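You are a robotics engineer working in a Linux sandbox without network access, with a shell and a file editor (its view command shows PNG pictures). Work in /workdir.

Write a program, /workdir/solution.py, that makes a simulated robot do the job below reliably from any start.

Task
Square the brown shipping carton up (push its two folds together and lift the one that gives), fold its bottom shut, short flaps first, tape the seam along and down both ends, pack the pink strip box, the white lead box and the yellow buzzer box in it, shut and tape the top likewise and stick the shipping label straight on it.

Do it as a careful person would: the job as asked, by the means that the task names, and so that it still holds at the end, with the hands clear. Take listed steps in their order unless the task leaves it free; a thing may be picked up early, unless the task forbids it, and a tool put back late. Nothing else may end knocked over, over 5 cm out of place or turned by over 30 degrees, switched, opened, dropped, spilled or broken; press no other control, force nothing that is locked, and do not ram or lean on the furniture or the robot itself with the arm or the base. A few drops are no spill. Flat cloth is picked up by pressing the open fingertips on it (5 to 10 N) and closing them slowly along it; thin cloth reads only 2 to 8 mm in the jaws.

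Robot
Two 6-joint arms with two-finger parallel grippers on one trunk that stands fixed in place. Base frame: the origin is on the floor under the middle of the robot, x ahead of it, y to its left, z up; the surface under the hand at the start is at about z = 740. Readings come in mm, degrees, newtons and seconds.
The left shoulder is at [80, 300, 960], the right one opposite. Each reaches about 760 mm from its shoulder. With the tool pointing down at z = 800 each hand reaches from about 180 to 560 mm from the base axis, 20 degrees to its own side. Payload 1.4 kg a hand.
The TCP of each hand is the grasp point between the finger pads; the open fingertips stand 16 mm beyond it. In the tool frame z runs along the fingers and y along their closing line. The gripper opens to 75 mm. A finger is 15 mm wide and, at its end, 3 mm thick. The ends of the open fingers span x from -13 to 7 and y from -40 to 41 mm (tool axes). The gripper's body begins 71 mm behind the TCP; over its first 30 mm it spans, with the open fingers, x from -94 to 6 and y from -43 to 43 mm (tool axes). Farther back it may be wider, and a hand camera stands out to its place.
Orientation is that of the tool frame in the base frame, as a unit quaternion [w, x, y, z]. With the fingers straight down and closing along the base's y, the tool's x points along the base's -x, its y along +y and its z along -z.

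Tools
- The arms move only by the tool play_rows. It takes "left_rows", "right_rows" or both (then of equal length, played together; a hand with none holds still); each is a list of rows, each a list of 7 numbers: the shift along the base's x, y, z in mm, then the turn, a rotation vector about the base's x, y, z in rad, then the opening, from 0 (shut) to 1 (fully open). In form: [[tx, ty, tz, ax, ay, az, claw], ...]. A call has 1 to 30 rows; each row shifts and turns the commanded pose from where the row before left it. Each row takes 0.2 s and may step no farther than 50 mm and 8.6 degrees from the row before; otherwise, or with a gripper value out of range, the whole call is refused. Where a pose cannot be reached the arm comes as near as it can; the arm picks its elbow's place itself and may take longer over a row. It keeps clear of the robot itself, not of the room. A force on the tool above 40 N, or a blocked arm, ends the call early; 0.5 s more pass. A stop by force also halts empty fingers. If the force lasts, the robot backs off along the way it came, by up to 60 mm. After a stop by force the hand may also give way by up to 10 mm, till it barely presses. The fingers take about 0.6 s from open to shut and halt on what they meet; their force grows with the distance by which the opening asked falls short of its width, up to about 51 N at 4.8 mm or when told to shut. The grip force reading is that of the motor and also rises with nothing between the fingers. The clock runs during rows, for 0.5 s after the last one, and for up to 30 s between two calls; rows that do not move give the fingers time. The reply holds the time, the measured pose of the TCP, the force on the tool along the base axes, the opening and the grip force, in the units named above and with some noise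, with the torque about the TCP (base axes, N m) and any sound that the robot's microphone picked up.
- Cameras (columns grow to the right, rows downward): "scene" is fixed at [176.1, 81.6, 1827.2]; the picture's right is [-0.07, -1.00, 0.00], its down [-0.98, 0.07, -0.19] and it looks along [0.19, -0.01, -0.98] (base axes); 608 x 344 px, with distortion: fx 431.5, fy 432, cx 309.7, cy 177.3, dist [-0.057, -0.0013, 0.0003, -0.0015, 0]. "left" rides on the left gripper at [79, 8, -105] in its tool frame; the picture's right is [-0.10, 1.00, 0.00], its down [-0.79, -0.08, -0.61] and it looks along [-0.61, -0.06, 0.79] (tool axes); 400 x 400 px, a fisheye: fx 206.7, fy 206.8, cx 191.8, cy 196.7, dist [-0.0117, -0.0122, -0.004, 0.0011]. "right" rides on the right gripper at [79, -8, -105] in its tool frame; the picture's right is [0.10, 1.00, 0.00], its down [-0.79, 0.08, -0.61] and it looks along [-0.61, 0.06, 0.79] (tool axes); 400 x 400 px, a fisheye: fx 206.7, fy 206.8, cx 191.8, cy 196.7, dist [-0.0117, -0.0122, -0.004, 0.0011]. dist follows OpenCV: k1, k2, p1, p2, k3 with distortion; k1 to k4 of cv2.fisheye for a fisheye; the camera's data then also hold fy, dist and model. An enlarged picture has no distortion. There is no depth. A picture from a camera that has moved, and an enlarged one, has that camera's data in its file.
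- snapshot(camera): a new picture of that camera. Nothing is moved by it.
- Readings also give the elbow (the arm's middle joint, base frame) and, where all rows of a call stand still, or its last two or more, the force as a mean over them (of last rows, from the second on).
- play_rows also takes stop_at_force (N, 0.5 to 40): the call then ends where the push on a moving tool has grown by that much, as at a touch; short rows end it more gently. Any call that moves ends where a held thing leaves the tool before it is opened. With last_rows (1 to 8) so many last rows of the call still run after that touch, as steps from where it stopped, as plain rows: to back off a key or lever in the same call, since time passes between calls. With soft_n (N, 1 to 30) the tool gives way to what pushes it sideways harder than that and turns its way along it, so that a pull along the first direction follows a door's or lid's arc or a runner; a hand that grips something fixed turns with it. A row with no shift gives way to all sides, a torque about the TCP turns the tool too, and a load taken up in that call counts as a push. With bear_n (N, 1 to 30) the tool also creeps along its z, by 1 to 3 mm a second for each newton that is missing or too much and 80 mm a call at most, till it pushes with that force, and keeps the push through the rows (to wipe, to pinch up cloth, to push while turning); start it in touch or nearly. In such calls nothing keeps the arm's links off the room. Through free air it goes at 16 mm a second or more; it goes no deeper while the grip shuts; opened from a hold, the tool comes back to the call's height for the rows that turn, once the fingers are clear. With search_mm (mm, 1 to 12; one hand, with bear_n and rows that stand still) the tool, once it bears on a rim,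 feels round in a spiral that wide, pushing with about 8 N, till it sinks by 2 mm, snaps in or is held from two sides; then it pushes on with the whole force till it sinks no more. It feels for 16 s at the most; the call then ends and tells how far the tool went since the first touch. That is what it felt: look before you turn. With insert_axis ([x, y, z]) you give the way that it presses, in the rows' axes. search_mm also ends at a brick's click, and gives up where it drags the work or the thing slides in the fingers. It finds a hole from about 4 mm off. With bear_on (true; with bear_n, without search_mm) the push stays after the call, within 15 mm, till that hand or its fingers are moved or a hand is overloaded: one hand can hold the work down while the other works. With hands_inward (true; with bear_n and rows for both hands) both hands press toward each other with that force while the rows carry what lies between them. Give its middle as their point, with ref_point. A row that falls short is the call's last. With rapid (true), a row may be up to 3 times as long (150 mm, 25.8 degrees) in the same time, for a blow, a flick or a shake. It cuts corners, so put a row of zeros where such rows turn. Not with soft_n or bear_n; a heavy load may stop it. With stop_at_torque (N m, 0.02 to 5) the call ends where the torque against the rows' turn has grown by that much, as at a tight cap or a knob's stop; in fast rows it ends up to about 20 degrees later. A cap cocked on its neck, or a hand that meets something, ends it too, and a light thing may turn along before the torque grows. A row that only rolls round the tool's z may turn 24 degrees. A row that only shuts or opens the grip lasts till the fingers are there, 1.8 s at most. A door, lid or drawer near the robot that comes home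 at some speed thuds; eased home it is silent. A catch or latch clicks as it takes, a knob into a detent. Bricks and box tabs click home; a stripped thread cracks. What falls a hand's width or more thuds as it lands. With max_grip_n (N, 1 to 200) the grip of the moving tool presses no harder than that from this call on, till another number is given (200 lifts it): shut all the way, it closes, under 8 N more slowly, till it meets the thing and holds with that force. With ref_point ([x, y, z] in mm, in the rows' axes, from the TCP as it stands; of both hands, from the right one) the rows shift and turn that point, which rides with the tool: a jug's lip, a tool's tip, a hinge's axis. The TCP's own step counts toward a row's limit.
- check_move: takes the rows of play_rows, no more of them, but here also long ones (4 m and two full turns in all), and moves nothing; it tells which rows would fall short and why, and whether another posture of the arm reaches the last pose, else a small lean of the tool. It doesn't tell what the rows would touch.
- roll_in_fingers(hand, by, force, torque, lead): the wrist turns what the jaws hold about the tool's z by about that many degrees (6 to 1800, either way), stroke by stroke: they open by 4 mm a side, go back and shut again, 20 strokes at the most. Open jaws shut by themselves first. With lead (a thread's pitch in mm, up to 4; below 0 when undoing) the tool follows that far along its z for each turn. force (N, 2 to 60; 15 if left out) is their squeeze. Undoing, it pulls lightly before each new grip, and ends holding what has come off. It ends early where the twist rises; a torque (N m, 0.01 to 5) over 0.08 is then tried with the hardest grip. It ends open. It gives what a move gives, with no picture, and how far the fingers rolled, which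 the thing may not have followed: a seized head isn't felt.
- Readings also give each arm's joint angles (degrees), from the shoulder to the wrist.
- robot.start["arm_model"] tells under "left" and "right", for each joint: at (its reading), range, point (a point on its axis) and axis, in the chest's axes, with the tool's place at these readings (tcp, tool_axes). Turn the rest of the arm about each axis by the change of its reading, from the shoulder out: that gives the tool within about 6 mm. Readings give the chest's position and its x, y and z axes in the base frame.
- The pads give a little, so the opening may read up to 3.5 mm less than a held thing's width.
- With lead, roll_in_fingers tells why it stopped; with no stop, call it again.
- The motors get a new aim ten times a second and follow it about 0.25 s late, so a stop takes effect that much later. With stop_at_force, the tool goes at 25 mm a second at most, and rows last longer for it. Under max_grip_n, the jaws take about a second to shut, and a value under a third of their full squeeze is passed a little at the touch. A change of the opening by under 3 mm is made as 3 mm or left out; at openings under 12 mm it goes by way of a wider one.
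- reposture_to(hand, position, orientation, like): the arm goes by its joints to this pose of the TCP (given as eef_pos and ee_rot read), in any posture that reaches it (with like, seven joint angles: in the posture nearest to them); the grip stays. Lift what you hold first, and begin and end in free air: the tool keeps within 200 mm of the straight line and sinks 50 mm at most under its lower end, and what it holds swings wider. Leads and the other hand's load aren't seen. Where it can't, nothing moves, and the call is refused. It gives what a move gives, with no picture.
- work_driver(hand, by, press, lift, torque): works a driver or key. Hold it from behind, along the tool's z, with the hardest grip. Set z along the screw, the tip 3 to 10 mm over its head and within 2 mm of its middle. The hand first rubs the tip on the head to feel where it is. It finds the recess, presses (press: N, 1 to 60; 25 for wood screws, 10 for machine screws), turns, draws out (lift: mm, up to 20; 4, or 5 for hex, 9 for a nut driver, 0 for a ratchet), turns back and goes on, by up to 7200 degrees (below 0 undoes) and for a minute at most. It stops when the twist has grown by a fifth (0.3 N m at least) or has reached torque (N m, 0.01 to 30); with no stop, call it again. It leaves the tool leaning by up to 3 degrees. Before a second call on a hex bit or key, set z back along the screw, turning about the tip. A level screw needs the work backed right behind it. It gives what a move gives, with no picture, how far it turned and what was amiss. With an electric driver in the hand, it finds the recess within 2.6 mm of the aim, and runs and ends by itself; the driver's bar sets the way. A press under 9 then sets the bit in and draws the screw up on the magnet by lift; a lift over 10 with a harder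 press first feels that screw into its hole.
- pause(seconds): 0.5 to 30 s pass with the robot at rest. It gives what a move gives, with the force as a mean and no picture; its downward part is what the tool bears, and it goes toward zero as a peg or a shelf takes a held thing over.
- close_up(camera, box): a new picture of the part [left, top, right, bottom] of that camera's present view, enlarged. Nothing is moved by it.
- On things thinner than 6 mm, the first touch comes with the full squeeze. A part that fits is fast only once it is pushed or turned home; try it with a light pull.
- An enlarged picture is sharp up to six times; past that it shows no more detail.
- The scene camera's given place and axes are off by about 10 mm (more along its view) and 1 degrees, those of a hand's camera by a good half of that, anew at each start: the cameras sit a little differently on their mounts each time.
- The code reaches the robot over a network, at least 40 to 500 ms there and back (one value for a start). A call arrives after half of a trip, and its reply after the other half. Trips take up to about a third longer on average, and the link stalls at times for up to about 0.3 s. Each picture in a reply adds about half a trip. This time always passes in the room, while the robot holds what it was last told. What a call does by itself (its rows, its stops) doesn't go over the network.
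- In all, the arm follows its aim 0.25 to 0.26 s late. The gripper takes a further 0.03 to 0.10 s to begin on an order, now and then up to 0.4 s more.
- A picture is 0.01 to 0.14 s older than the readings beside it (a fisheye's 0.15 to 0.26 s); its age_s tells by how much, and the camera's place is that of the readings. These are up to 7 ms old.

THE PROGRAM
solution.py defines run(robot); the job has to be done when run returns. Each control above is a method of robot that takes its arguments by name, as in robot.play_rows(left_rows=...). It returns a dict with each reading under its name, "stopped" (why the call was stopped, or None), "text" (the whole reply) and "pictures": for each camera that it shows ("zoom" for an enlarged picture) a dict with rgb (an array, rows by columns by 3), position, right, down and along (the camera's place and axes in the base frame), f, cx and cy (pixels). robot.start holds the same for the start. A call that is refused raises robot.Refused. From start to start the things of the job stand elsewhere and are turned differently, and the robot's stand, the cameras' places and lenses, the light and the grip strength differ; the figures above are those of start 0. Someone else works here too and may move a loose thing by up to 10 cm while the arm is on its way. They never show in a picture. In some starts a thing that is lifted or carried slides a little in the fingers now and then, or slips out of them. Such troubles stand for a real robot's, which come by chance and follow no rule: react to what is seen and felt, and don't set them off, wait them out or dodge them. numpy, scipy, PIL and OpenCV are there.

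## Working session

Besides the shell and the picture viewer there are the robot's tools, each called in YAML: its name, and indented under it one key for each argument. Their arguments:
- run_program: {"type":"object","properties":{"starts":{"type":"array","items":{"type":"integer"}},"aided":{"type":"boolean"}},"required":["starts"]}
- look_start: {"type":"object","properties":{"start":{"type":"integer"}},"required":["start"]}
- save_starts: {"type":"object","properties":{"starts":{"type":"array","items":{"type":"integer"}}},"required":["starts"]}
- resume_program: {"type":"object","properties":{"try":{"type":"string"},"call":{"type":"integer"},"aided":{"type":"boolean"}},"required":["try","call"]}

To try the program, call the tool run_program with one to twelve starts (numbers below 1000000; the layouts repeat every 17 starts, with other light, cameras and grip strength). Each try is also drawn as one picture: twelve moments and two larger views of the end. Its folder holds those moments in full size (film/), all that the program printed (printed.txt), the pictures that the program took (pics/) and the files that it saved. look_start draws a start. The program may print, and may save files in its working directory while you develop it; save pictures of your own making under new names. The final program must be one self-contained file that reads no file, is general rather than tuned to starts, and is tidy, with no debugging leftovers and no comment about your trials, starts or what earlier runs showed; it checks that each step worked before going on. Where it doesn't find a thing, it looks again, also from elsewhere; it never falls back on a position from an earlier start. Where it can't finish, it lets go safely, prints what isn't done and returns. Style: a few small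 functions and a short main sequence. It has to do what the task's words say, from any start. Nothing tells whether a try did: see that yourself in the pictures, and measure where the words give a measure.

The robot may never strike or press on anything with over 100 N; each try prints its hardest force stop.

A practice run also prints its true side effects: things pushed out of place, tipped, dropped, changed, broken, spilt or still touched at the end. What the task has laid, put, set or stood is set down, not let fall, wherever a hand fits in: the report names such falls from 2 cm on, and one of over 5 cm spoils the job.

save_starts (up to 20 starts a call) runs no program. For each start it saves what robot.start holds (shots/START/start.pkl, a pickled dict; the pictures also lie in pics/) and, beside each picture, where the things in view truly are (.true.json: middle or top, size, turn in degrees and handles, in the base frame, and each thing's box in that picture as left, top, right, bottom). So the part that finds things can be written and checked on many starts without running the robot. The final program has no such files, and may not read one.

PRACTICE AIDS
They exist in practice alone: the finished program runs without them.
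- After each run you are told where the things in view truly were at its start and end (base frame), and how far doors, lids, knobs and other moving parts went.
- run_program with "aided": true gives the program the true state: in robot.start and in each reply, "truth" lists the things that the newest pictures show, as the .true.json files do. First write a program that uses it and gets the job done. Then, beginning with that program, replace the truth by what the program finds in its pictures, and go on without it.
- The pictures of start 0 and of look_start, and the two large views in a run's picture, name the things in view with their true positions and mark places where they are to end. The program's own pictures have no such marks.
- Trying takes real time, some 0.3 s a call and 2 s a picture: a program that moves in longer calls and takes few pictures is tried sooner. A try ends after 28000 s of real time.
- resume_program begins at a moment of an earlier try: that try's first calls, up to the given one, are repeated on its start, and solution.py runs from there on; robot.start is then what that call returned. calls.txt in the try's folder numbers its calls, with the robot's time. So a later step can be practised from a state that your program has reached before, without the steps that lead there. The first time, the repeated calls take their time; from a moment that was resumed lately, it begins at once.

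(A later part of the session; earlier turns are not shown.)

run_program:
  starts: [51,53,55,56,57,58,59,60,63,64,66,67]
  aided: true

```text
start 51: the program ran to its end; ended at 101 s after 88 calls; force stops 0; side effects: none; picture: runs/125_start51/film.png
truly, at the start (base frame, mm): brown shipping carton middle [392.0, 86.0, 742.0], turned -87.0 degrees; pink strip box middle [420.0, 270.0, 758.0], turned 171.0 degrees; brown shipping carton inside top [348.0, 84.0, 818.0], turned -87.0 degrees; white lead box middle [317.0, 406.0, 759.0], turned -175.0 degrees; yellow buzzer box middle [477.0, 471.0, 757.0], turned 65.0 degrees; shipping label middle [613.0, -229.0, 815.0], turned -101.0 degrees; brown shipping carton back bottom flap middle [311.0, -68.0, 751.0], turned to 0.0 degrees (shut 90.0, open 0.0); brown shipping carton front bottom flap middle [303.0, 81.0, 742.0], turned to 0.0 degrees (shut 90.0, open 0.0); brown shipping carton left bottom flap middle [306.0, 117.0, 748.0], turned to 0.0 degrees (shut 90.0, open 0.0); brown shipping carton back wall middle [400.0, -64.0, 751.0], turned to 178.0 degrees (shut 90.0, open 0.0); brown shipping carton left wall middle [390.0, 121.0, 748.0], turned to 2.0 degrees (shut 90.0, open 0.0); brown shipping carton back top flap middle [489.0, -59.0, 751.0], turned to 0.0 degrees (shut 90.0, open 0.0); brown shipping carton front top flap middle [481.0, 91.0, 742.0], turned to 0.0 degrees (shut 90.0, open 0.0); brown shipping carton left top flap middle [475.0, 126.0, 748.0], turned to 0.0 degrees (shut 90.0, open 0.0)
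truly, at the end (base frame, mm): brown shipping carton middle [392.0, 86.0, 742.0], turned -87.0 degrees; pink strip box middle [420.0, 270.0, 758.0], turned 171.0 degrees; brown shipping carton inside top [348.0, 84.0, 818.0], turned -87.0 degrees; white lead box middle [317.0, 406.0, 759.0], turned -175.0 degrees; yellow buzzer box middle [477.0, 471.0, 757.0], turned 65.0 degrees; shipping label middle [613.0, -229.0, 815.0], turned -101.0 degrees; red tape gun middle [542.0, -391.0, 769.0], turned -10.0 degrees; brown shipping carton right bottom flap middle [317.0, -103.0, 744.0], turned to -0.0 degrees (shut 90.0, open 0.0); brown shipping carton left bottom flap middle [306.0, 117.0, 748.0], turned to 0.0 degrees (shut 90.0, open 0.0); brown shipping carton left wall middle [390.0, 121.0, 748.0], turned to 2.0 degrees (shut 90.0, open 0.0); brown shipping carton right wall middle [402.0, -99.0, 744.0], turned to 2.0 degrees (shut 90.0, open 0.0); brown shipping carton back bottom flap middle [311.0, -68.0, 751.0], turned to 0.0 degrees (shut 90.0, open 0.0); brown shipping carton front bottom flap middle [303.0, 81.0, 742.0], turned to 0.0 degrees (shut 90.0, open 0.0); brown shipping carton back wall middle [400.0, -64.0, 751.0], turned to 178.0 degrees (shut 90.0, open 0.0); brown shipping carton left top flap middle [475.0, 126.0, 748.0], turned to 0.0 degrees (shut 90.0, open 0.0); label feeder middle [638.0, -234.0, 777.0], turned -101.0 degrees
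truly, parts that move: brown shipping carton back bottom flap turns from 90 (shut) to 0 (open) degrees: 0 at the start, 0 to 0 on the way, 0 at the end; brown shipping carton front bottom flap turns from 90 (shut) to 0 (open) degrees: 0 at the start, 0 to 0 on the way, 0 at the end; brown shipping carton left bottom flap turns from 90 (shut) to 0 (open) degrees: 0 at the start, 0 to 0 on the way, 0 at the end; brown shipping carton back wall turns from 90 (shut) to 0 (open) degrees: 178 at the start, 178 to 178 on the way, 178 at the end; brown shipping carton left wall turns from 90 (shut) to 0 (open) degrees: 2 at the start, 2 to 2 on the way, 2 at the end; brown shipping carton back top flap turns from 90 (shut) to 0 (open) degrees: 0 at the start, 0 to 0 on the way, 0 at the end; brown shipping carton front top flap turns from 90 (shut) to 0 (open) degrees: 0 at the start, 0 to 0 on the way, 0 at the end; brown shipping carton left top flap turns from 90 (shut) to 0 (open) degrees: 0 at the start, 0 to 0 on the way, 0 at the end

start 53: the program ran to its end; ended at 113 s after 88 calls; force stops 0; side effects: none; picture: runs/125_start53/film.png
truly, at the start (base frame, mm): pink strip box middle [428.0, 278.0, 758.0], turned 28.0 degrees; brown shipping carton inside top [414.0, -21.0, 818.0], turned -72.0 degrees; white lead box middle [602.0, 291.0, 759.0], turned 30.0 degrees; yellow buzzer box middle [696.0, 48.0, 757.0], turned 9.0 degrees; shipping label middle [652.0, -299.0, 815.0], turned -115.0 degrees; brown shipping carton left bottom flap middle [365.0, 0.0, 748.0], turned to 0.0 degrees (shut 90.0, open 0.0); brown shipping carton front bottom flap middle [372.0, -35.0, 742.0], turned to 0.0 degrees (shut 90.0, open 0.0);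 brown shipping carton back bottom flap middle [418.0, -178.0, 751.0], turned to 0.0 degrees (shut 90.0, open 0.0); brown shipping carton left wall middle [446.0, 26.0, 748.0], turned to 2.0 degrees (shut 90.0, open 0.0); brown shipping carton back wall middle [502.0, -150.0, 751.0], turned to 178.0 degrees (shut 90.0, open 0.0); brown shipping carton left top flap middle [527.0, 52.0, 748.0], turned to 0.0 degrees (shut 90.0, open 0.0); brown shipping carton front top flap middle [541.0, 19.0, 742.0], turned to 0.0 degrees (shut 90.0, open 0.0); brown shipping carton back top flap middle [587.0, -123.0, 751.0], turned to 0.0 degrees (shut 90.0, open 0.0)
truly, at the end (base frame, mm): brown shipping carton middle [456.0, -8.0, 742.0], turned -72.0 degrees; pink strip box middle [428.0, 278.0, 758.0], turned 28.0 degrees; brown shipping carton inside top [414.0, -21.0, 818.0], turned -72.0 degrees; white lead box middle [602.0, 291.0, 759.0], turned 30.0 degrees; yellow buzzer box middle [696.0, 48.0, 757.0], turned 9.0 degrees; shipping label middle [652.0, -299.0, 815.0], turned -115.0 degrees; brown shipping carton back bottom flap middle [418.0, -178.0, 751.0], turned to 0.0 degrees (shut 90.0, open 0.0); brown shipping carton back wall middle [502.0, -150.0, 751.0], turned to 178.0 degrees (shut 90.0, open 0.0)
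truly, parts that move: brown shipping carton left bottom flap turns from 90 (shut) to 0 (open) degrees: 0 at the start, 0 to 0 on the way, 0 at the end; brown shipping carton front bottom flap turns from 90 (shut) to 0 (open) degrees: 0 at the start, 0 to 0 on the way, 0 at the end; brown shipping carton back bottom flap turns from 90 (shut) to 0 (open) degrees: 0 at the start, 0 to 0 on the way, 0 at the end; brown shipping carton left wall turns from 90 (shut) to 0 (open) degrees: 2 at the start, 2 to 2 on the way, 2 at the end; brown shipping carton back wall turns from 90 (shut) to 0 (open) degrees: 178 at the start, 178 to 178 on the way, 178 at the end; brown shipping carton left top flap turns from 90 (shut) to 0 (open) degrees: 0 at the start, 0 to 0 on the way, 0 at the end; brown shipping carton front top flap turns from 90 (shut) to 0 (open) degrees: 0 at the start, 0 to 0 on the way, 0 at the end; brown shipping carton back top flap turns from 90 (shut) to 0 (open) degrees: 0 at the start, 0 to 0 on the way, 0 at the end

start 55: the program ran to its end; ended at 99 s after 88 calls; force stops 0; side effects: none; picture: runs/125_start55/film.png
truly, at the start (base frame, mm): pink strip box middle [332.0, 260.0, 758.0], turned -99.0 degrees; brown shipping carton inside top [307.0, -36.0, 818.0], turned -93.0 degrees; white lead box middle [472.0, 308.0, 759.0], turned -8.0 degrees; yellow buzzer box middle [512.0, 147.0, 757.0], turned 146.0 degrees; shipping label middle [500.0, -328.0, 815.0], turned -99.0 degrees; brown shipping carton back wall middle [343.0, -189.0, 751.0], turned to 178.0 degrees (shut 90.0, open 0.0); brown shipping carton back bottom flap middle [254.0, -184.0, 751.0], turned to 0.0 degrees (shut 90.0, open 0.0);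 brown shipping carton front bottom flap middle [263.0, -34.0, 742.0], turned to 0.0 degrees (shut 90.0, open 0.0); brown shipping carton left bottom flap middle [269.0, 1.0, 748.0], turned to 0.0 degrees (shut 90.0, open 0.0); brown shipping carton left wall middle [354.0, -4.0, 748.0], turned to 2.0 degrees (shut 90.0, open 0.0); brown shipping carton back top flap middle [432.0, -194.0, 751.0], turned to 0.0 degrees (shut 90.0, open 0.0); brown shipping carton front top flap middle [440.0, -44.0, 742.0], turned to 0.0 degrees (shut 90.0, open 0.0); brown shipping carton left top flap middle [438.0, -9.0, 748.0], turned to 0.0 degrees (shut 90.0, open 0.0); label feeder middle [525.0, -332.0, 777.0], turned -99.0 degrees
truly, at the end (base frame, mm): brown shipping carton middle [352.0, -39.0, 742.0], turned -93.0 degrees; pink strip box middle [332.0, 260.0, 758.0], turned -99.0 degrees; brown shipping carton inside top [307.0, -36.0, 818.0], turned -93.0 degrees; white lead box middle [472.0, 308.0, 759.0], turned -8.0 degrees; yellow buzzer box middle [512.0, 147.0, 757.0], turned 146.0 degrees; shipping label middle [500.0, -328.0, 815.0], turned -99.0 degrees; brown shipping carton right bottom flap middle [256.0, -219.0, 744.0], turned to -0.0 degrees (shut 90.0, open 0.0); brown shipping carton back wall middle [343.0, -189.0, 751.0], turned to 178.0 degrees (shut 90.0, open 0.0); brown shipping carton back bottom flap middle [254.0, -184.0, 751.0], turned to 0.0 degrees (shut 90.0, open 0.0); label feeder middle [525.0, -332.0, 777.0], turned -99.0 degrees; brown shipping carton back top flap middle [432.0, -194.0, 751.0], turned to 0.0 degrees (shut 90.0, open 0.0); red tape gun middle [542.0, -467.0, 769.0], turned 6.0 degrees
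truly, parts that move: brown shipping carton back wall turns from 90 (shut) to 0 (open) degrees: 178 at the start, 178 to 178 on the way, 178 at the end; brown shipping carton back bottom flap turns from 90 (shut) to 0 (open) degrees: 0 at the start, 0 to 0 on the way, 0 at the end; brown shipping carton front bottom flap turns from 90 (shut) to 0 (open) degrees: 0 at the start, 0 to 0 on the way, 0 at the end; brown shipping carton left bottom flap turns from 90 (shut) to 0 (open) degrees: 0 at the start, 0 to 0 on the way, 0 at the end; brown shipping carton left wall turns from 90 (shut) to 0 (open) degrees: 2 at the start, 2 to 2 on the way, 2 at the end; brown shipping carton back top flap turns from 90 (shut) to 0 (open) degrees: 0 at the start, 0 to 0 on the way, 0 at the end; brown shipping carton front top flap turns from 90 (shut) to 0 (open) degrees: 0 at the start, 0 to 0 on the way, 0 at the end; brown shipping carton left top flap turns from 90 (shut) to 0 (open) degrees: 0 at the start, 0 to 0 on the way, 0 at the end

start 56: the program ran to its end; ended at 105 s after 88 calls; force stops 0; side effects: none; picture: runs/125_start56/film.png
truly, at the start (base frame, mm): pink strip box middle [435.0, 65.0, 758.0], turned 8.0 degrees; brown shipping carton inside top [352.0, -106.0, 818.0], turned -99.0 degrees; white lead box middle [459.0, 279.0, 759.0], turned 76.0 degrees; yellow buzzer box middle [647.0, 211.0, 757.0], turned -174.0 degrees; shipping label middle [565.0, -440.0, 815.0], turned -95.0 degrees; brown shipping carton back wall middle [373.0, -261.0, 751.0], turned to 178.0 degrees (shut 90.0, open 0.0); brown shipping carton back bottom flap middle [285.0, -248.0, 751.0], turned to 0.0 degrees (shut 90.0, open 0.0);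 brown shipping carton front bottom flap middle [308.0, -99.0, 742.0], turned to 0.0 degrees (shut 90.0, open 0.0); brown shipping carton left wall middle [401.0, -78.0, 748.0], turned to 2.0 degrees (shut 90.0, open 0.0); brown shipping carton left bottom flap middle [317.0, -65.0, 748.0], turned to 0.0 degrees (shut 90.0, open 0.0); brown shipping carton back top flap middle [461.0, -274.0, 751.0], turned to 0.0 degrees (shut 90.0, open 0.0); brown shipping carton front top flap middle [484.0, -126.0, 742.0], turned to 0.0 degrees (shut 90.0, open 0.0); brown shipping carton left top flap middle [485.0, -91.0, 748.0], turned to 0.0 degrees (shut 90.0, open 0.0); label feeder middle [591.0, -442.0, 777.0], turned -95.0 degrees; leaflet middle [729.0, -122.0, 873.0], turned -95.0 degrees
truly, at the end (base frame, mm): brown shipping carton middle [396.0, -113.0, 742.0], turned -99.0 degrees; pink strip box middle [435.0, 65.0, 758.0], turned 8.0 degrees; brown shipping carton inside top [352.0, -106.0, 818.0], turned -99.0 degrees; white lead box middle [459.0, 279.0, 759.0], turned 76.0 degrees; yellow buzzer box middle [647.0, 211.0, 757.0], turned -174.0 degrees; shipping label middle [565.0, -440.0, 815.0], turned -95.0 degrees; brown shipping carton back bottom flap middle [285.0, -248.0, 751.0], turned to 0.0 degrees (shut 90.0, open 0.0); brown shipping carton back wall middle [373.0, -261.0, 751.0], turned to 178.0 degrees (shut 90.0, open 0.0); brown shipping carton back top flap middle [461.0, -274.0, 751.0], turned to 0.0 degrees (shut 90.0, open 0.0); brown shipping carton front bottom flap middle [308.0, -99.0, 742.0], turned to 0.0 degrees (shut 90.0, open 0.0); label feeder middle [591.0, -442.0, 777.0], turned -95.0 degrees; brown shipping carton left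 bottom flap middle [317.0, -65.0, 748.0], turned to 0.0 degrees (shut 90.0, open 0.0); brown shipping carton left wall middle [401.0, -78.0, 748.0], turned to 2.0 degrees (shut 90.0, open 0.0); brown shipping carton front top flap middle [484.0, -126.0, 742.0], turned to 0.0 degrees (shut 90.0, open 0.0); brown shipping carton left top flap middle [485.0, -91.0, 748.0], turned to 0.0 degrees (shut 90.0, open 0.0)
truly, parts that move: brown shipping carton back wall turns from 90 (shut) to 0 (open) degrees: 178 at the start, 178 to 178 on the way, 178 at the end; brown shipping carton back bottom flap turns from 90 (shut) to 0 (open) degrees: 0 at the start, 0 to 0 on the way, 0 at the end; brown shipping carton front bottom flap turns from 90 (shut) to 0 (open) degrees: 0 at the start, 0 to 0 on the way, 0 at the end; brown shipping carton left wall turns from 90 (shut) to 0 (open) degrees: 2 at the start, 2 to 2 on the way, 2 at the end; brown shipping carton left bottom flap turns from 90 (shut) to 0 (open) degrees: 0 at the start, 0 to 0 on the way, 0 at the end; brown shipping carton back top flap turns from 90 (shut) to 0 (open) degrees: 0 at the start, 0 to 0 on the way, 0 at the end; brown shipping carton front top flap turns from 90 (shut) to 0 (open) degrees: 0 at the start, 0 to 0 on the way, 0 at the end; brown shipping carton left top flap turns from 90 (shut) to 0 (open) degrees: 0 at the start, 0 to 0 on the way, 0 at the end

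start 57: the program ran to its end; ended at 106 s after 88 calls; force stops 0; side effects: none; picture: runs/125_start57/film.png
truly, at the start (base frame, mm): pink strip box middle [410.0, 195.0, 758.0], turned -4.0 degrees; brown shipping carton inside top [455.0, 20.0, 818.0], turned -102.0 degrees; white lead box middle [444.0, 337.0, 759.0], turned -58.0 degrees; yellow buzzer box middle [650.0, 171.0, 757.0], turned -48.0 degrees; shipping label middle [605.0, -350.0, 815.0], turned -90.0 degrees; brown shipping carton left bottom flap middle [422.0, 63.0, 748.0], turned to 0.0 degrees (shut 90.0, open 0.0); brown shipping carton back bottom flap middle [380.0, -117.0, 751.0], turned to 0.0 degrees (shut 90.0, open 0.0); brown shipping carton front bottom flap middle [411.0, 29.0, 742.0], turned to 0.0 degrees (shut 90.0, open 0.0); brown shipping carton left wall middle [505.0, 45.0, 748.0], turned to 2.0 degrees (shut 90.0, open 0.0); brown shipping carton back wall middle [467.0, -136.0, 751.0], turned to 178.0 degrees (shut 90.0, open 0.0); brown shipping carton left top flap middle [589.0, 28.0, 748.0], turned to 0.0 degrees (shut 90.0, open 0.0); brown shipping carton back top flap middle [554.0, -154.0, 751.0], turned to 0.0 degrees (shut 90.0, open 0.0); brown shipping carton front top flap middle [585.0, -8.0, 742.0], turned to 0.0 degrees (shut 90.0, open 0.0)
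truly, at the end (base frame, mm): brown shipping carton middle [498.0, 11.0, 742.0], turned -102.0 degrees; pink strip box middle [410.0, 195.0, 758.0], turned -4.0 degrees; brown shipping carton inside top [455.0, 20.0, 818.0], turned -102.0 degrees; white lead box middle [444.0, 337.0, 759.0], turned -58.0 degrees; yellow buzzer box middle [650.0, 171.0, 757.0], turned -48.0 degrees; shipping label middle [605.0, -350.0, 815.0], turned -90.0 degrees; red tape gun middle [494.0, -476.0, 769.0], turned 10.0 degrees; brown shipping carton right bottom flap middle [377.0, -152.0, 744.0], turned to -0.0 degrees (shut 90.0, open 0.0); brown shipping carton back bottom flap middle [380.0, -117.0, 751.0], turned to 0.0 degrees (shut 90.0, open 0.0); brown shipping carton back wall middle [467.0, -136.0, 751.0], turned to 178.0 degrees (shut 90.0, open 0.0); label feeder middle [631.0, -350.0, 777.0], turned -90.0 degrees; brown shipping carton back top flap middle [554.0, -154.0, 751.0], turned to 0.0 degrees (shut 90.0, open 0.0); brown shipping carton left bottom flap middle [422.0, 63.0, 748.0], turned to 0.0 degrees (shut 90.0, open 0.0)
truly, parts that move: brown shipping carton left bottom flap turns from 90 (shut) to 0 (open) degrees: 0 at the start, 0 to 0 on the way, 0 at the end; brown shipping carton back bottom flap turns from 90 (shut) to 0 (open) degrees: 0 at the start, 0 to 0 on the way, 0 at the end; brown shipping carton front bottom flap turns from 90 (shut) to 0 (open) degrees: 0 at the start, 0 to 0 on the way, 0 at the end; brown shipping carton left wall turns from 90 (shut) to 0 (open) degrees: 2 at the start, 2 to 2 on the way, 2 at the end; brown shipping carton back wall turns from 90 (shut) to 0 (open) degrees: 178 at the start, 178 to 178 on the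 way, 178 at the end; brown shipping carton left top flap turns from 90 (shut) to 0 (open) degrees: 0 at the start, 0 to 0 on the way, 0 at the end; brown shipping carton back top flap turns from 90 (shut) to 0 (open) degrees: 0 at the start, 0 to 0 on the way, 0 at the end; brown shipping carton front top flap turns from 90 (shut) to 0 (open) degrees: 0 at the start, 0 to 0 on the way, 0 at the end

start 58: the program ran to its end; ended at 98 s after 88 calls; force stops 0; side effects: none; picture: runs/125_start58/film.png
truly, at the start (base frame, mm): pink strip box middle [428.0, 331.0, 758.0], turned -49.0 degrees; brown shipping carton inside top [259.0, 68.0, 818.0], turned -70.0 degrees; white lead box middle [260.0, 283.0, 759.0], turned -154.0 degrees; yellow buzzer box middle [570.0, -63.0, 757.0], turned -151.0 degrees; shipping label middle [524.0, -335.0, 815.0], turned -85.0 degrees; brown shipping carton left top flap middle [368.0, 146.0, 748.0], turned to 0.0 degrees (shut 90.0, open 0.0); brown shipping carton left wall middle [288.0, 117.0, 748.0], turned to 2.0 degrees (shut 90.0, open 0.0); brown shipping carton front top flap middle [384.0, 115.0, 742.0], turned to 0.0 degrees (shut 90.0, open 0.0); red tape gun middle [381.0, -492.0, 769.0], turned 3.0 degrees; brown shipping carton left bottom flap middle [209.0, 87.0, 748.0], turned to 0.0 degrees (shut 90.0, open 0.0); brown shipping carton front bottom flap middle [217.0, 53.0, 742.0], turned to 0.0 degrees (shut 90.0, open 0.0); brown shipping carton back top flap middle [436.0, -26.0, 751.0], turned to 0.0 degrees (shut 90.0, open 0.0); brown shipping carton back wall middle [353.0, -57.0, 751.0], turned to 178.0 degrees (shut 90.0, open 0.0); brown shipping carton back bottom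 flap middle [269.0, -88.0, 751.0], turned to 0.0 degrees (shut 90.0, open 0.0); label feeder middle [550.0, -333.0, 777.0], turned -85.0 degrees; brown shipping carton right bottom flap middle [285.0, -119.0, 744.0], turned to -0.0 degrees (shut 90.0, open 0.0)
truly, at the end (base frame, mm): brown shipping carton middle [300.0, 84.0, 742.0], turned -70.0 degrees; pink strip box middle [428.0, 331.0, 758.0], turned -49.0 degrees; brown shipping carton inside top [259.0, 68.0, 818.0], turned -70.0 degrees; white lead box middle [260.0, 283.0, 759.0], turned -154.0 degrees; yellow buzzer box middle [570.0, -63.0, 757.0], turned -151.0 degrees; shipping label middle [524.0, -335.0, 815.0], turned -85.0 degrees; red tape gun middle [381.0, -492.0, 769.0], turned 3.0 degrees; label feeder middle [550.0, -333.0, 777.0], turned -85.0 degrees; brown shipping carton left top flap middle [368.0, 146.0, 748.0], turned to 0.0 degrees (shut 90.0, open 0.0); brown shipping carton left wall middle [288.0, 117.0, 748.0], turned to 2.0 degrees (shut 90.0, open 0.0); brown shipping carton right bottom flap middle [285.0, -119.0, 744.0], turned to -0.0 degrees (shut 90.0, open 0.0); brown shipping carton front top flap middle [384.0, 115.0, 742.0], turned to 0.0 degrees (shut 90.0, open 0.0); brown shipping carton back bottom flap middle [269.0, -88.0, 751.0], turned to 0.0 degrees (shut 90.0, open 0.0); brown shipping carton right wall middle [365.0, -90.0, 744.0], turned to 2.0 degrees (shut 90.0, open 0.0); brown shipping carton left bottom flap middle [209.0, 87.0, 748.0], turned to 0.0 degrees (shut 90.0, open 0.0); brown shipping carton back wall middle [353.0, -57.0, 751.0], turned to 178.0 degrees (shut 90.0, open 0.0)
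truly, parts that move: brown shipping carton left top flap turns from 90 (shut) to 0 (open) degrees: 0 at the start, 0 to 0 on the way, 0 at the end; brown shipping carton left wall turns from 90 (shut) to 0 (open) degrees: 2 at the start, 2 to 2 on the way, 2 at the end; brown shipping carton front top flap turns from 90 (shut) to 0 (open) degrees: 0 at the start, 0 to 0 on the way, 0 at the end; brown shipping carton left bottom flap turns from 90 (shut) to 0 (open) degrees: 0 at the start, 0 to 0 on the way, 0 at the end; brown shipping carton front bottom flap turns from 90 (shut) to 0 (open) degrees: 0 at the start, 0 to 0 on the way, 0 at the end; brown shipping carton back top flap turns from 90 (shut) to 0 (open) degrees: 0 at the start, 0 to 0 on the way, 0 at the end; brown shipping carton back wall turns from 90 (shut) to 0 (open) degrees: 178 at the start, 178 to 178 on the way, 178 at the end; brown shipping carton back bottom flap turns from 90 (shut) to 0 (open) degrees: 0 at the start, 0 to 0 on the way, 0 at the end

start 59: the program ran to its end; ended at 98 s after 88 calls; force stops 0; side effects: none; picture: runs/125_start59/film.png
truly, at the start (base frame, mm): pink strip box middle [443.0, 120.0, 758.0], turned -47.0 degrees; brown shipping carton inside top [451.0, -77.0, 818.0], turned -121.0 degrees; white lead box middle [483.0, 330.0, 759.0], turned 63.0 degrees; yellow buzzer box middle [647.0, 233.0, 757.0], turned 43.0 degrees; shipping label middle [688.0, -386.0, 815.0], turned -82.0 degrees; brown shipping carton back bottom flap middle [337.0, -183.0, 751.0], turned to 0.0 degrees (shut 90.0, open 0.0); brown shipping carton right bottom flap middle [322.0, -216.0, 744.0], turned to -0.0 degrees (shut 90.0, open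 0.0); brown shipping carton back wall middle [413.0, -228.0, 751.0], turned to 178.0 degrees (shut 90.0, open 0.0); brown shipping carton front bottom flap middle [413.0, -54.0, 742.0], turned to 0.0 degrees (shut 90.0, open 0.0); brown shipping carton left bottom flap middle [434.0, -26.0, 748.0], turned to 0.0 degrees (shut 90.0, open 0.0); brown shipping carton left wall middle [507.0, -69.0, 748.0], turned to 2.0 degrees (shut 90.0, open 0.0); brown shipping carton back top flap middle [490.0, -274.0, 751.0], turned to 0.0 degrees (shut 90.0, open 0.0); brown shipping carton front top flap middle [566.0, -144.0, 742.0], turned to 0.0 degrees (shut 90.0, open 0.0); brown shipping carton left top flap middle [581.0, -112.0, 748.0], turned to 0.0 degrees (shut 90.0, open 0.0)
truly, at the end (base frame, mm): pink strip box middle [443.0, 120.0, 758.0], turned -47.0 degrees; brown shipping carton inside top [451.0, -77.0, 818.0], turned -121.0 degrees; white lead box middle [483.0, 330.0, 759.0], turned 63.0 degrees; yellow buzzer box middle [647.0, 233.0, 757.0], turned 43.0 degrees; shipping label middle [688.0, -386.0, 815.0], turned -82.0 degrees; brown shipping carton right wall middle [395.0, -259.0, 744.0], turned to 2.0 degrees (shut 90.0, open 0.0); brown shipping carton right bottom flap middle [322.0, -216.0, 744.0], turned to -0.0 degrees (shut 90.0, open 0.0); brown shipping carton back wall middle [413.0, -228.0, 751.0], turned to 178.0 degrees (shut 90.0, open 0.0); brown shipping carton back bottom flap middle [337.0, -183.0, 751.0], turned to 0.0 degrees (shut 90.0, open 0.0); brown shipping carton back top flap middle [490.0, -274.0, 751.0], turned to 0.0 degrees (shut 90.0, open 0.0); red tape gun middle [483.0, -482.0, 769.0], turned 0.0 degrees;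 brown shipping carton front bottom flap middle [413.0, -54.0, 742.0], turned to 0.0 degrees (shut 90.0, open 0.0); brown shipping carton front top flap middle [566.0, -144.0, 742.0], turned to 0.0 degrees (shut 90.0, open 0.0)
truly, parts that move: brown shipping carton back bottom flap turns from 90 (shut) to 0 (open) degrees: 0 at the start, 0 to 0 on the way, 0 at the end; brown shipping carton right bottom flap turns from 90 (shut) to 0 (open) degrees: -0 at the start, -0 to -0 on the way, -0 at the end; brown shipping carton back wall turns from 90 (shut) to 0 (open) degrees: 178 at the start, 178 to 178 on the way, 178 at the end; brown shipping carton front bottom flap turns from 90 (shut) to 0 (open) degrees: 0 at the start, 0 to 0 on the way, 0 at the end; brown shipping carton left bottom flap turns from 90 (shut) to 0 (open) degrees: 0 at the start, 0 to 0 on the way, 0 at the end; brown shipping carton left wall turns from 90 (shut) to 0 (open) degrees: 2 at the start, 2 to 2 on the way, 2 at the end; brown shipping carton back top flap turns from 90 (shut) to 0 (open) degrees: 0 at the start, 0 to 0 on the way, 0 at the end; brown shipping carton front top flap turns from 90 (shut) to 0 (open) degrees: 0 at the start, 0 to 0 on the way, 0 at the end

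start 60: the program ran to its end; ended at 116 s after 88 calls; force stops 0; side effects: none; picture: runs/125_start60/film.png
truly, at the start (base frame, mm): pink strip box middle [303.0, 176.0, 758.0], turned -9.0 degrees; brown shipping carton inside top [295.0, -24.0, 818.0], turned -94.0 degrees; white lead box middle [240.0, 327.0, 759.0], turned -108.0 degrees; yellow buzzer box middle [400.0, 366.0, 757.0], turned 80.0 degrees; shipping label middle [544.0, -361.0, 815.0], turned -96.0 degrees; red tape gun middle [331.0, -492.0, 769.0], turned 25.0 degrees; brown shipping carton left bottom flap middle [257.0, 14.0, 748.0], turned to 0.0 degrees (shut 90.0, open 0.0); brown shipping carton left wall middle [342.0, 8.0, 748.0], turned to 2.0 degrees (shut 90.0, open 0.0); brown shipping carton front bottom flap middle [251.0, -21.0, 742.0], turned to 0.0 degrees (shut 90.0, open 0.0); brown shipping carton right wall middle [327.0, -212.0, 744.0], turned to 2.0 degrees (shut 90.0, open 0.0); brown shipping carton right bottom flap middle [242.0, -206.0, 744.0], turned to -0.0 degrees (shut 90.0, open 0.0); brown shipping carton left top flap middle [427.0, 2.0, 748.0], turned to 0.0 degrees (shut 90.0, open 0.0); brown shipping carton back wall middle [329.0, -177.0, 751.0], turned to 178.0 degrees (shut 90.0, open 0.0); brown shipping carton back bottom flap middle [241.0, -171.0, 751.0], turned to 0.0 degrees (shut 90.0, open 0.0); label feeder middle [570.0, -364.0, 777.0], turned -96.0 degrees; brown shipping carton front top flap middle [428.0, -33.0, 742.0], turned to 0.0 degrees (shut 90.0, open 0.0)
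truly, at the end (base frame, mm): brown shipping carton middle [339.0, -27.0, 742.0], turned -94.0 degrees; pink strip box middle [303.0, 176.0, 758.0], turned -9.0 degrees; brown shipping carton inside top [295.0, -24.0, 818.0], turned -94.0 degrees; white lead box middle [240.0, 327.0, 759.0], turned -108.0 degrees; yellow buzzer box middle [400.0, 366.0, 757.0], turned 80.0 degrees; shipping label middle [544.0, -361.0, 815.0], turned -96.0 degrees; red tape gun middle [331.0, -492.0, 769.0], turned 25.0 degrees; brown shipping carton right wall middle [327.0, -212.0, 744.0], turned to 2.0 degrees (shut 90.0, open 0.0); brown shipping carton back wall middle [329.0, -177.0, 751.0], turned to 178.0 degrees (shut 90.0, open 0.0); brown shipping carton back bottom flap middle [241.0, -171.0, 751.0], turned to 0.0 degrees (shut 90.0, open 0.0); brown shipping carton back top flap middle [418.0, -183.0, 751.0], turned to 0.0 degrees (shut 90.0, open 0.0); label feeder middle [570.0, -364.0, 777.0], turned -96.0 degrees
truly, parts that move: brown shipping carton left bottom flap turns from 90 (shut) to 0 (open) degrees: 0 at the start, 0 to 0 on the way, 0 at the end; brown shipping carton left wall turns from 90 (shut) to 0 (open) degrees: 2 at the start, 2 to 2 on the way, 2 at the end; brown shipping carton front bottom flap turns from 90 (shut) to 0 (open) degrees: 0 at the start, 0 to 0 on the way, 0 at the end; brown shipping carton right wall turns from 90 (shut) to 0 (open) degrees: 2 at the start, 2 to 2 on the way, 2 at the end; brown shipping carton right bottom flap turns from 90 (shut) to 0 (open) degrees: -0 at the start, -0 to -0 on the way, -0 at the end; brown shipping carton left top flap turns from 90 (shut) to 0 (open) degrees: 0 at the start, 0 to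 0 on the way, 0 at the end; brown shipping carton back wall turns from 90 (shut) to 0 (open) degrees: 178 at the start, 178 to 178 on the way, 178 at the end; brown shipping carton back bottom flap turns from 90 (shut) to 0 (open) degrees: 0 at the start, 0 to 0 on the way, 0 at the end

start 63: the program ran to its end; ended at 103 s after 88 calls; force stops 0; side effects: none; picture: runs/125_start63/film.png
truly, at the start (base frame, mm): pink strip box middle [338.0, 217.0, 758.0], turned 178.0 degrees; brown shipping carton inside top [368.0, 3.0, 818.0], turned -93.0 degrees; white lead box middle [453.0, 308.0, 759.0], turned 11.0 degrees; yellow buzzer box middle [617.0, 151.0, 757.0], turned -45.0 degrees; shipping label middle [605.0, -335.0, 815.0], turned -83.0 degrees; brown shipping carton back bottom flap middle [315.0, -144.0, 751.0], turned to 0.0 degrees (shut 90.0, open 0.0); brown shipping carton back wall middle [403.0, -149.0, 751.0], turned to 178.0 degrees (shut 90.0, open 0.0); brown shipping carton front bottom flap middle [323.0, 5.0, 742.0], turned to 0.0 degrees (shut 90.0, open 0.0); brown shipping carton left bottom flap middle [329.0, 40.0, 748.0], turned to 0.0 degrees (shut 90.0, open 0.0); brown shipping carton back top flap middle [492.0, -155.0, 751.0], turned to 0.0 degrees (shut 90.0, open 0.0); brown shipping carton left wall middle [414.0, 35.0, 748.0], turned to 2.0 degrees (shut 90.0, open 0.0); brown shipping carton front top flap middle [501.0, -5.0, 742.0], turned to 0.0 degrees (shut 90.0, open 0.0); brown shipping carton left top flap middle [499.0, 30.0, 748.0], turned to 0.0 degrees (shut 90.0, open 0.0); label feeder middle [630.0, -332.0, 777.0], turned -83.0 degrees
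truly, at the end (base frame, mm): brown shipping carton middle [412.0, 0.0, 742.0], turned -93.0 degrees; pink strip box middle [338.0, 217.0, 758.0], turned 178.0 degrees; brown shipping carton inside top [368.0, 3.0, 818.0], turned -93.0 degrees; white lead box middle [453.0, 308.0, 759.0], turned 11.0 degrees; yellow buzzer box middle [617.0, 151.0, 757.0], turned -45.0 degrees; shipping label middle [605.0, -335.0, 815.0], turned -83.0 degrees; brown shipping carton right bottom flap middle [317.0, -180.0, 744.0], turned to -0.0 degrees (shut 90.0, open 0.0); brown shipping carton right wall middle [401.0, -185.0, 744.0], turned to 2.0 degrees (shut 90.0, open 0.0); brown shipping carton back bottom flap middle [315.0, -144.0, 751.0], turned to 0.0 degrees (shut 90.0, open 0.0); red tape gun middle [478.0, -503.0, 769.0], turned -2.0 degrees; brown shipping carton back wall middle [403.0, -149.0, 751.0], turned to 178.0 degrees (shut 90.0, open 0.0); brown shipping carton back top flap middle [492.0, -155.0, 751.0], turned to 0.0 degrees (shut 90.0, open 0.0); label feeder middle [630.0, -332.0, 777.0], turned -83.0 degrees; brown shipping carton left bottom flap middle [329.0, 40.0, 748.0], turned to 0.0 degrees (shut 90.0, open 0.0)
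truly, parts that move: brown shipping carton back bottom flap turns from 90 (shut) to 0 (open) degrees: 0 at the start, 0 to 0 on the way, 0 at the end; brown shipping carton back wall turns from 90 (shut) to 0 (open) degrees: 178 at the start, 178 to 178 on the way, 178 at the end; brown shipping carton front bottom flap turns from 90 (shut) to 0 (open) degrees: 0 at the start, 0 to 0 on the way, 0 at the end; brown shipping carton left bottom flap turns from 90 (shut) to 0 (open) degrees: 0 at the start, 0 to 0 on the way, 0 at the end; brown shipping carton back top flap turns from 90 (shut) to 0 (open) degrees: 0 at the start, 0 to 0 on the way, 0 at the end; brown shipping carton left wall turns from 90 (shut) to 0 (open) degrees: 2 at the start, 2 to 2 on the way, 2 at the end; brown shipping carton front top flap turns from 90 (shut) to 0 (open) degrees: 0 at the start, 0 to 0 on the way, 0 at the end; brown shipping carton left top flap turns from 90 (shut) to 0 (open) degrees: 0 at the start, 0 to 0 on the way, 0 at the end

start 64: the program ran to its end; ended at 102 s after 88 calls; force stops 0; side effects: none; picture: runs/125_start64/film.png
truly, at the start (base frame, mm): brown shipping carton middle [261.0, -80.0, 742.0], turned -80.0 degrees; pink strip box middle [332.0, 186.0, 758.0], turned 36.0 degrees; brown shipping carton inside top [217.0, -88.0, 818.0], turned -80.0 degrees; white lead box middle [229.0, 336.0, 759.0], turned 129.0 degrees; yellow buzzer box middle [455.0, 149.0, 757.0], turned -12.0 degrees; shipping label middle [543.0, -408.0, 815.0], turned -66.0 degrees; brown shipping carton left top flap middle [338.0, -30.0, 748.0], turned to 0.0 degrees (shut 90.0, open 0.0); brown shipping carton left wall middle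 [254.0, -46.0, 748.0], turned to 2.0 degrees (shut 90.0, open 0.0); brown shipping carton back wall middle [287.0, -228.0, 751.0], turned to 178.0 degrees (shut 90.0, open 0.0); brown shipping carton back top flap middle [375.0, -212.0, 751.0], turned to 0.0 degrees (shut 90.0, open 0.0); brown shipping carton front top flap middle [348.0, -64.0, 742.0], turned to 0.0 degrees (shut 90.0, open 0.0); brown shipping carton back bottom flap middle [200.0, -243.0, 751.0], turned to 0.0 degrees (shut 90.0, open 0.0); brown shipping carton front bottom flap middle [173.0, -96.0, 742.0], turned to 0.0 degrees (shut 90.0, open 0.0); brown shipping carton left bottom flap middle [171.0, -61.0, 748.0], turned to 0.0 degrees (shut 90.0, open 0.0); leaflet middle [682.0, -29.0, 873.0], turned -90.0 degrees; red tape gun middle [323.0, -478.0, 769.0], turned 3.0 degrees
truly, at the end (base frame, mm): brown shipping carton middle [261.0, -80.0, 742.0], turned -80.0 degrees; pink strip box middle [332.0, 186.0, 758.0], turned 36.0 degrees; brown shipping carton inside top [217.0, -88.0, 818.0], turned -80.0 degrees; white lead box middle [229.0, 336.0, 759.0], turned 129.0 degrees; yellow buzzer box middle [455.0, 149.0, 757.0], turned -12.0 degrees; shipping label middle [543.0, -408.0, 815.0], turned -66.0 degrees; red tape gun middle [323.0, -478.0, 769.0], turned 3.0 degrees; brown shipping carton back wall middle [287.0, -228.0, 751.0], turned to 178.0 degrees (shut 90.0, open 0.0); brown shipping carton back bottom flap middle [200.0, -243.0, 751.0], turned to 0.0 degrees (shut 90.0, open 0.0); brown shipping carton back top flap middle [375.0, -212.0, 751.0], turned to 0.0 degrees (shut 90.0, open 0.0); label feeder middle [567.0, -397.0, 777.0], turned -66.0 degrees; brown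 shipping carton front bottom flap middle [173.0, -96.0, 742.0], turned to 0.0 degrees (shut 90.0, open 0.0); brown shipping carton front top flap middle [348.0, -64.0, 742.0], turned to 0.0 degrees (shut 90.0, open 0.0); brown shipping carton left wall middle [254.0, -46.0, 748.0], turned to 2.0 degrees (shut 90.0, open 0.0); brown shipping carton left bottom flap middle [171.0, -61.0, 748.0], turned to 0.0 degrees (shut 90.0, open 0.0); brown shipping carton left top flap middle [338.0, -30.0, 748.0], turned to 0.0 degrees (shut 90.0, open 0.0)
truly, parts that move: brown shipping carton left top flap turns from 90 (shut) to 0 (open) degrees: 0 at the start, 0 to 0 on the way, 0 at the end; brown shipping carton left wall turns from 90 (shut) to 0 (open) degrees: 2 at the start, 2 to 2 on the way, 2 at the end; brown shipping carton back wall turns from 90 (shut) to 0 (open) degrees: 178 at the start, 178 to 178 on the way, 178 at the end; brown shipping carton back top flap turns from 90 (shut) to 0 (open) degrees: 0 at the start, 0 to 0 on the way, 0 at the end; brown shipping carton front top flap turns from 90 (shut) to 0 (open) degrees: 0 at the start, 0 to 0 on the way, 0 at the end; brown shipping carton back bottom flap turns from 90 (shut) to 0 (open) degrees: 0 at the start, 0 to 0 on the way, 0 at the end; brown shipping carton front bottom flap turns from 90 (shut) to 0 (open) degrees: 0 at the start, 0 to 0 on the way, 0 at the end; brown shipping carton left bottom flap turns from 90 (shut) to 0 (open) degrees: 0 at the start, 0 to 0 on the way, 0 at the end

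start 66: the program ran to its end; ended at 138 s after 88 calls; force stops 0; side effects: none; picture: runs/125_start66/film.png
truly, at the start (base frame, mm): pink strip box middle [366.0, 252.0, 758.0], turned 144.0 degrees; brown shipping carton inside top [311.0, 31.0, 818.0], turned -122.0 degrees; white lead box middle [220.0, 367.0, 759.0], turned -120.0 degrees; yellow buzzer box middle [423.0, 382.0, 757.0], turned 95.0 degrees; shipping label middle [460.0, -293.0, 815.0], turned -90.0 degrees; red tape gun middle [344.0, -436.0, 769.0], turned -2.0 degrees; brown shipping carton left bottom flap middle [295.0, 82.0, 748.0], turned to 0.0 degrees (shut 90.0, open 0.0); label feeder middle [486.0, -293.0, 777.0], turned -90.0 degrees; brown shipping carton front bottom flap middle [273.0, 54.0, 742.0], turned to 0.0 degrees (shut 90.0, open 0.0); brown shipping carton right top flap middle [325.0, -194.0, 744.0], turned to -0.0 degrees (shut 90.0, open 0.0); brown shipping carton left wall middle [367.0, 38.0, 748.0], turned to 2.0 degrees (shut 90.0, open 0.0); brown shipping carton back top flap middle [346.0, -166.0, 751.0], turned to 0.0 degrees (shut 90.0, open 0.0); brown shipping carton right wall middle [252.0, -150.0, 744.0], turned to 2.0 degrees (shut 90.0, open 0.0); brown shipping carton back wall middle [271.0, -120.0, 751.0], turned to 178.0 degrees (shut 90.0, open 0.0); brown shipping carton left top flap middle [440.0, -7.0, 748.0], turned to 0.0 degrees (shut 90.0, open 0.0); brown shipping carton front top flap middle [425.0, -39.0, 742.0], turned to 0.0 degrees (shut 90.0, open 0.0)
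truly, at the end (base frame, mm): brown shipping carton middle [349.0, 8.0, 742.0], turned -122.0 degrees; pink strip box middle [366.0, 252.0, 758.0], turned 144.0 degrees; brown shipping carton inside top [311.0, 31.0, 818.0], turned -122.0 degrees; white lead box middle [220.0, 367.0, 759.0], turned -120.0 degrees; yellow buzzer box middle [423.0, 382.0, 757.0], turned 95.0 degrees; shipping label middle [460.0, -293.0, 815.0], turned -90.0 degrees; red tape gun middle [344.0, -436.0, 769.0], turned -2.0 degrees; label feeder middle [486.0, -293.0, 777.0], turned -90.0 degrees; brown shipping carton right top flap middle [325.0, -194.0, 744.0], turned to -0.0 degrees (shut 90.0, open 0.0); brown shipping carton back top flap middle [346.0, -166.0, 751.0], turned to 0.0 degrees (shut 90.0, open 0.0); brown shipping carton right wall middle [252.0, -150.0, 744.0], turned to 2.0 degrees (shut 90.0, open 0.0); brown shipping carton back wall middle [271.0, -120.0, 751.0], turned to 178.0 degrees (shut 90.0, open 0.0); brown shipping carton left bottom flap middle [295.0, 82.0, 748.0], turned to 0.0 degrees (shut 90.0, open 0.0); brown shipping carton back bottom flap middle [195.0, -73.0, 751.0], turned to 0.0 degrees (shut 90.0, open 0.0); brown shipping carton front bottom flap middle [273.0, 54.0, 742.0], turned to 0.0 degrees (shut 90.0, open 0.0); brown shipping carton left wall middle [367.0, 38.0, 748.0], turned to 2.0 degrees (shut 90.0, open 0.0)
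truly, parts that move: brown shipping carton left bottom flap turns from 90 (shut) to 0 (open) degrees: 0 at the start, 0 to 0 on the way, 0 at the end; brown shipping carton front bottom flap turns from 90 (shut) to 0 (open) degrees: 0 at the start, 0 to 0 on the way, 0 at the end; brown shipping carton right top flap turns from 90 (shut) to 0 (open) degrees: -0 at the start, -0 to -0 on the way, -0 at the end; brown shipping carton left wall turns from 90 (shut) to 0 (open) degrees: 2 at the start, 2 to 2 on the way, 2 at the end; brown shipping carton back top flap turns from 90 (shut) to 0 (open) degrees: 0 at the start, 0 to 0 on the way, 0 at the end; brown shipping carton right wall turns from 90 (shut) to 0 (open) degrees: 2 at the start, 2 to 2 on the way, 2 at the end; brown shipping carton back wall turns from 90 (shut) to 0 (open) degrees: 178 at the start, 178 to 178 on the way, 178 at the end; brown shipping carton left top flap turns from 90 (shut) to 0 (open) degrees: 0 at the start, 0 to 0 on the way, 0 at the end

start 67: the program ran to its end; ended at 107 s after 88 calls; force stops 0; side effects: none; picture: runs/125_start67/film.png
truly, at the start (base frame, mm): pink strip box middle [240.0, 113.0, 758.0], turned -9.0 degrees; brown shipping carton inside top [403.0, -188.0, 818.0], turned -177.0 degrees; white lead box middle [399.0, 237.0, 759.0], turned 1.0 degrees; yellow buzzer box middle [512.0, 153.0, 757.0], turned 44.0 degrees; shipping label middle [455.0, -450.0, 815.0], turned -90.0 degrees; brown shipping carton back wall middle [255.0, -240.0, 751.0], turned to 178.0 degrees (shut 90.0, open 0.0); brown shipping carton left wall middle [440.0, -231.0, 748.0], turned to 2.0 degrees (shut 90.0, open 0.0); brown shipping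 carton front bottom flap middle [401.0, -144.0, 742.0], turned to 0.0 degrees (shut 90.0, open 0.0); brown shipping carton left bottom flap middle [436.0, -147.0, 748.0], turned to 0.0 degrees (shut 90.0, open 0.0); brown shipping carton back bottom flap middle [251.0, -151.0, 751.0], turned to 0.0 degrees (shut 90.0, open 0.0); brown shipping carton front top flap middle [409.0, -322.0, 742.0], turned to 0.0 degrees (shut 90.0, open 0.0); brown shipping carton left top flap middle [444.0, -316.0, 748.0], turned to 0.0 degrees (shut 90.0, open 0.0); brown shipping carton back top flap middle [259.0, -329.0, 751.0], turned to 0.0 degrees (shut 90.0, open 0.0); label feeder middle [481.0, -450.0, 777.0], turned -90.0 degrees; leaflet middle [669.0, -130.0, 873.0], turned -90.0 degrees; red tape gun middle [344.0, -576.0, 769.0], turned 10.0 degrees
truly, at the end (base frame, mm): pink strip box middle [240.0, 113.0, 758.0], turned -9.0 degrees; brown shipping carton inside top [403.0, -188.0, 818.0], turned -177.0 degrees; white lead box middle [399.0, 237.0, 759.0], turned 1.0 degrees; yellow buzzer box middle [512.0, 153.0, 757.0], turned 44.0 degrees; shipping label middle [455.0, -450.0, 815.0], turned -90.0 degrees; brown shipping carton back top flap middle [259.0, -329.0, 751.0], turned to 0.0 degrees (shut 90.0, open 0.0); brown shipping carton back wall middle [255.0, -240.0, 751.0], turned to 178.0 degrees (shut 90.0, open 0.0); brown shipping carton front top flap middle [409.0, -322.0, 742.0], turned to 0.0 degrees (shut 90.0, open 0.0); brown shipping carton left top flap middle [444.0, -316.0, 748.0], turned to 0.0 degrees (shut 90.0, open 0.0); label feeder middle [481.0, -450.0, 777.0], turned -90.0 degrees; brown shipping carton left wall middle [440.0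, -231.0, 748.0], turned to 2.0 degrees (shut 90.0, open 0.0); red tape gun middle [344.0, -576.0, 769.0], turned 10.0 degrees; brown shipping carton back bottom flap middle [251.0, -151.0, 751.0], turned to 0.0 degrees (shut 90.0, open 0.0); brown shipping carton right bottom flap middle [216.0, -157.0, 744.0], turned to -0.0 degrees (shut 90.0, open 0.0); brown shipping carton front bottom flap middle [401.0, -144.0, 742.0], turned to 0.0 degrees (shut 90.0, open 0.0); brown shipping carton left bottom flap middle [436.0, -147.0, 748.0], turned to 0.0 degrees (shut 90.0, open 0.0)
truly, parts that move: brown shipping carton back wall turns from 90 (shut) to 0 (open) degrees: 178 at the start, 178 to 178 on the way, 178 at the end; brown shipping carton left wall turns from 90 (shut) to 0 (open) degrees: 2 at the start, 2 to 2 on the way, 2 at the end; brown shipping carton front bottom flap turns from 90 (shut) to 0 (open) degrees: 0 at the start, 0 to 0 on the way, 0 at the end; brown shipping carton left bottom flap turns from 90 (shut) to 0 (open) degrees: 0 at the start, 0 to 0 on the way, 0 at the end; brown shipping carton back bottom flap turns from 90 (shut) to 0 (open) degrees: 0 at the start, 0 to 0 on the way, 0 at the end; brown shipping carton front top flap turns from 90 (shut) to 0 (open) degrees: 0 at the start, 0 to 0 on the way, 0 at the end; brown shipping carton left top flap turns from 90 (shut) to 0 (open) degrees: 0 at the start, 0 to 0 on the way, 0 at the end; brown shipping carton back top flap turns from 90 (shut) to 0 (open) degrees: 0 at the start, 0 to 0 on the way, 0 at the end
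```

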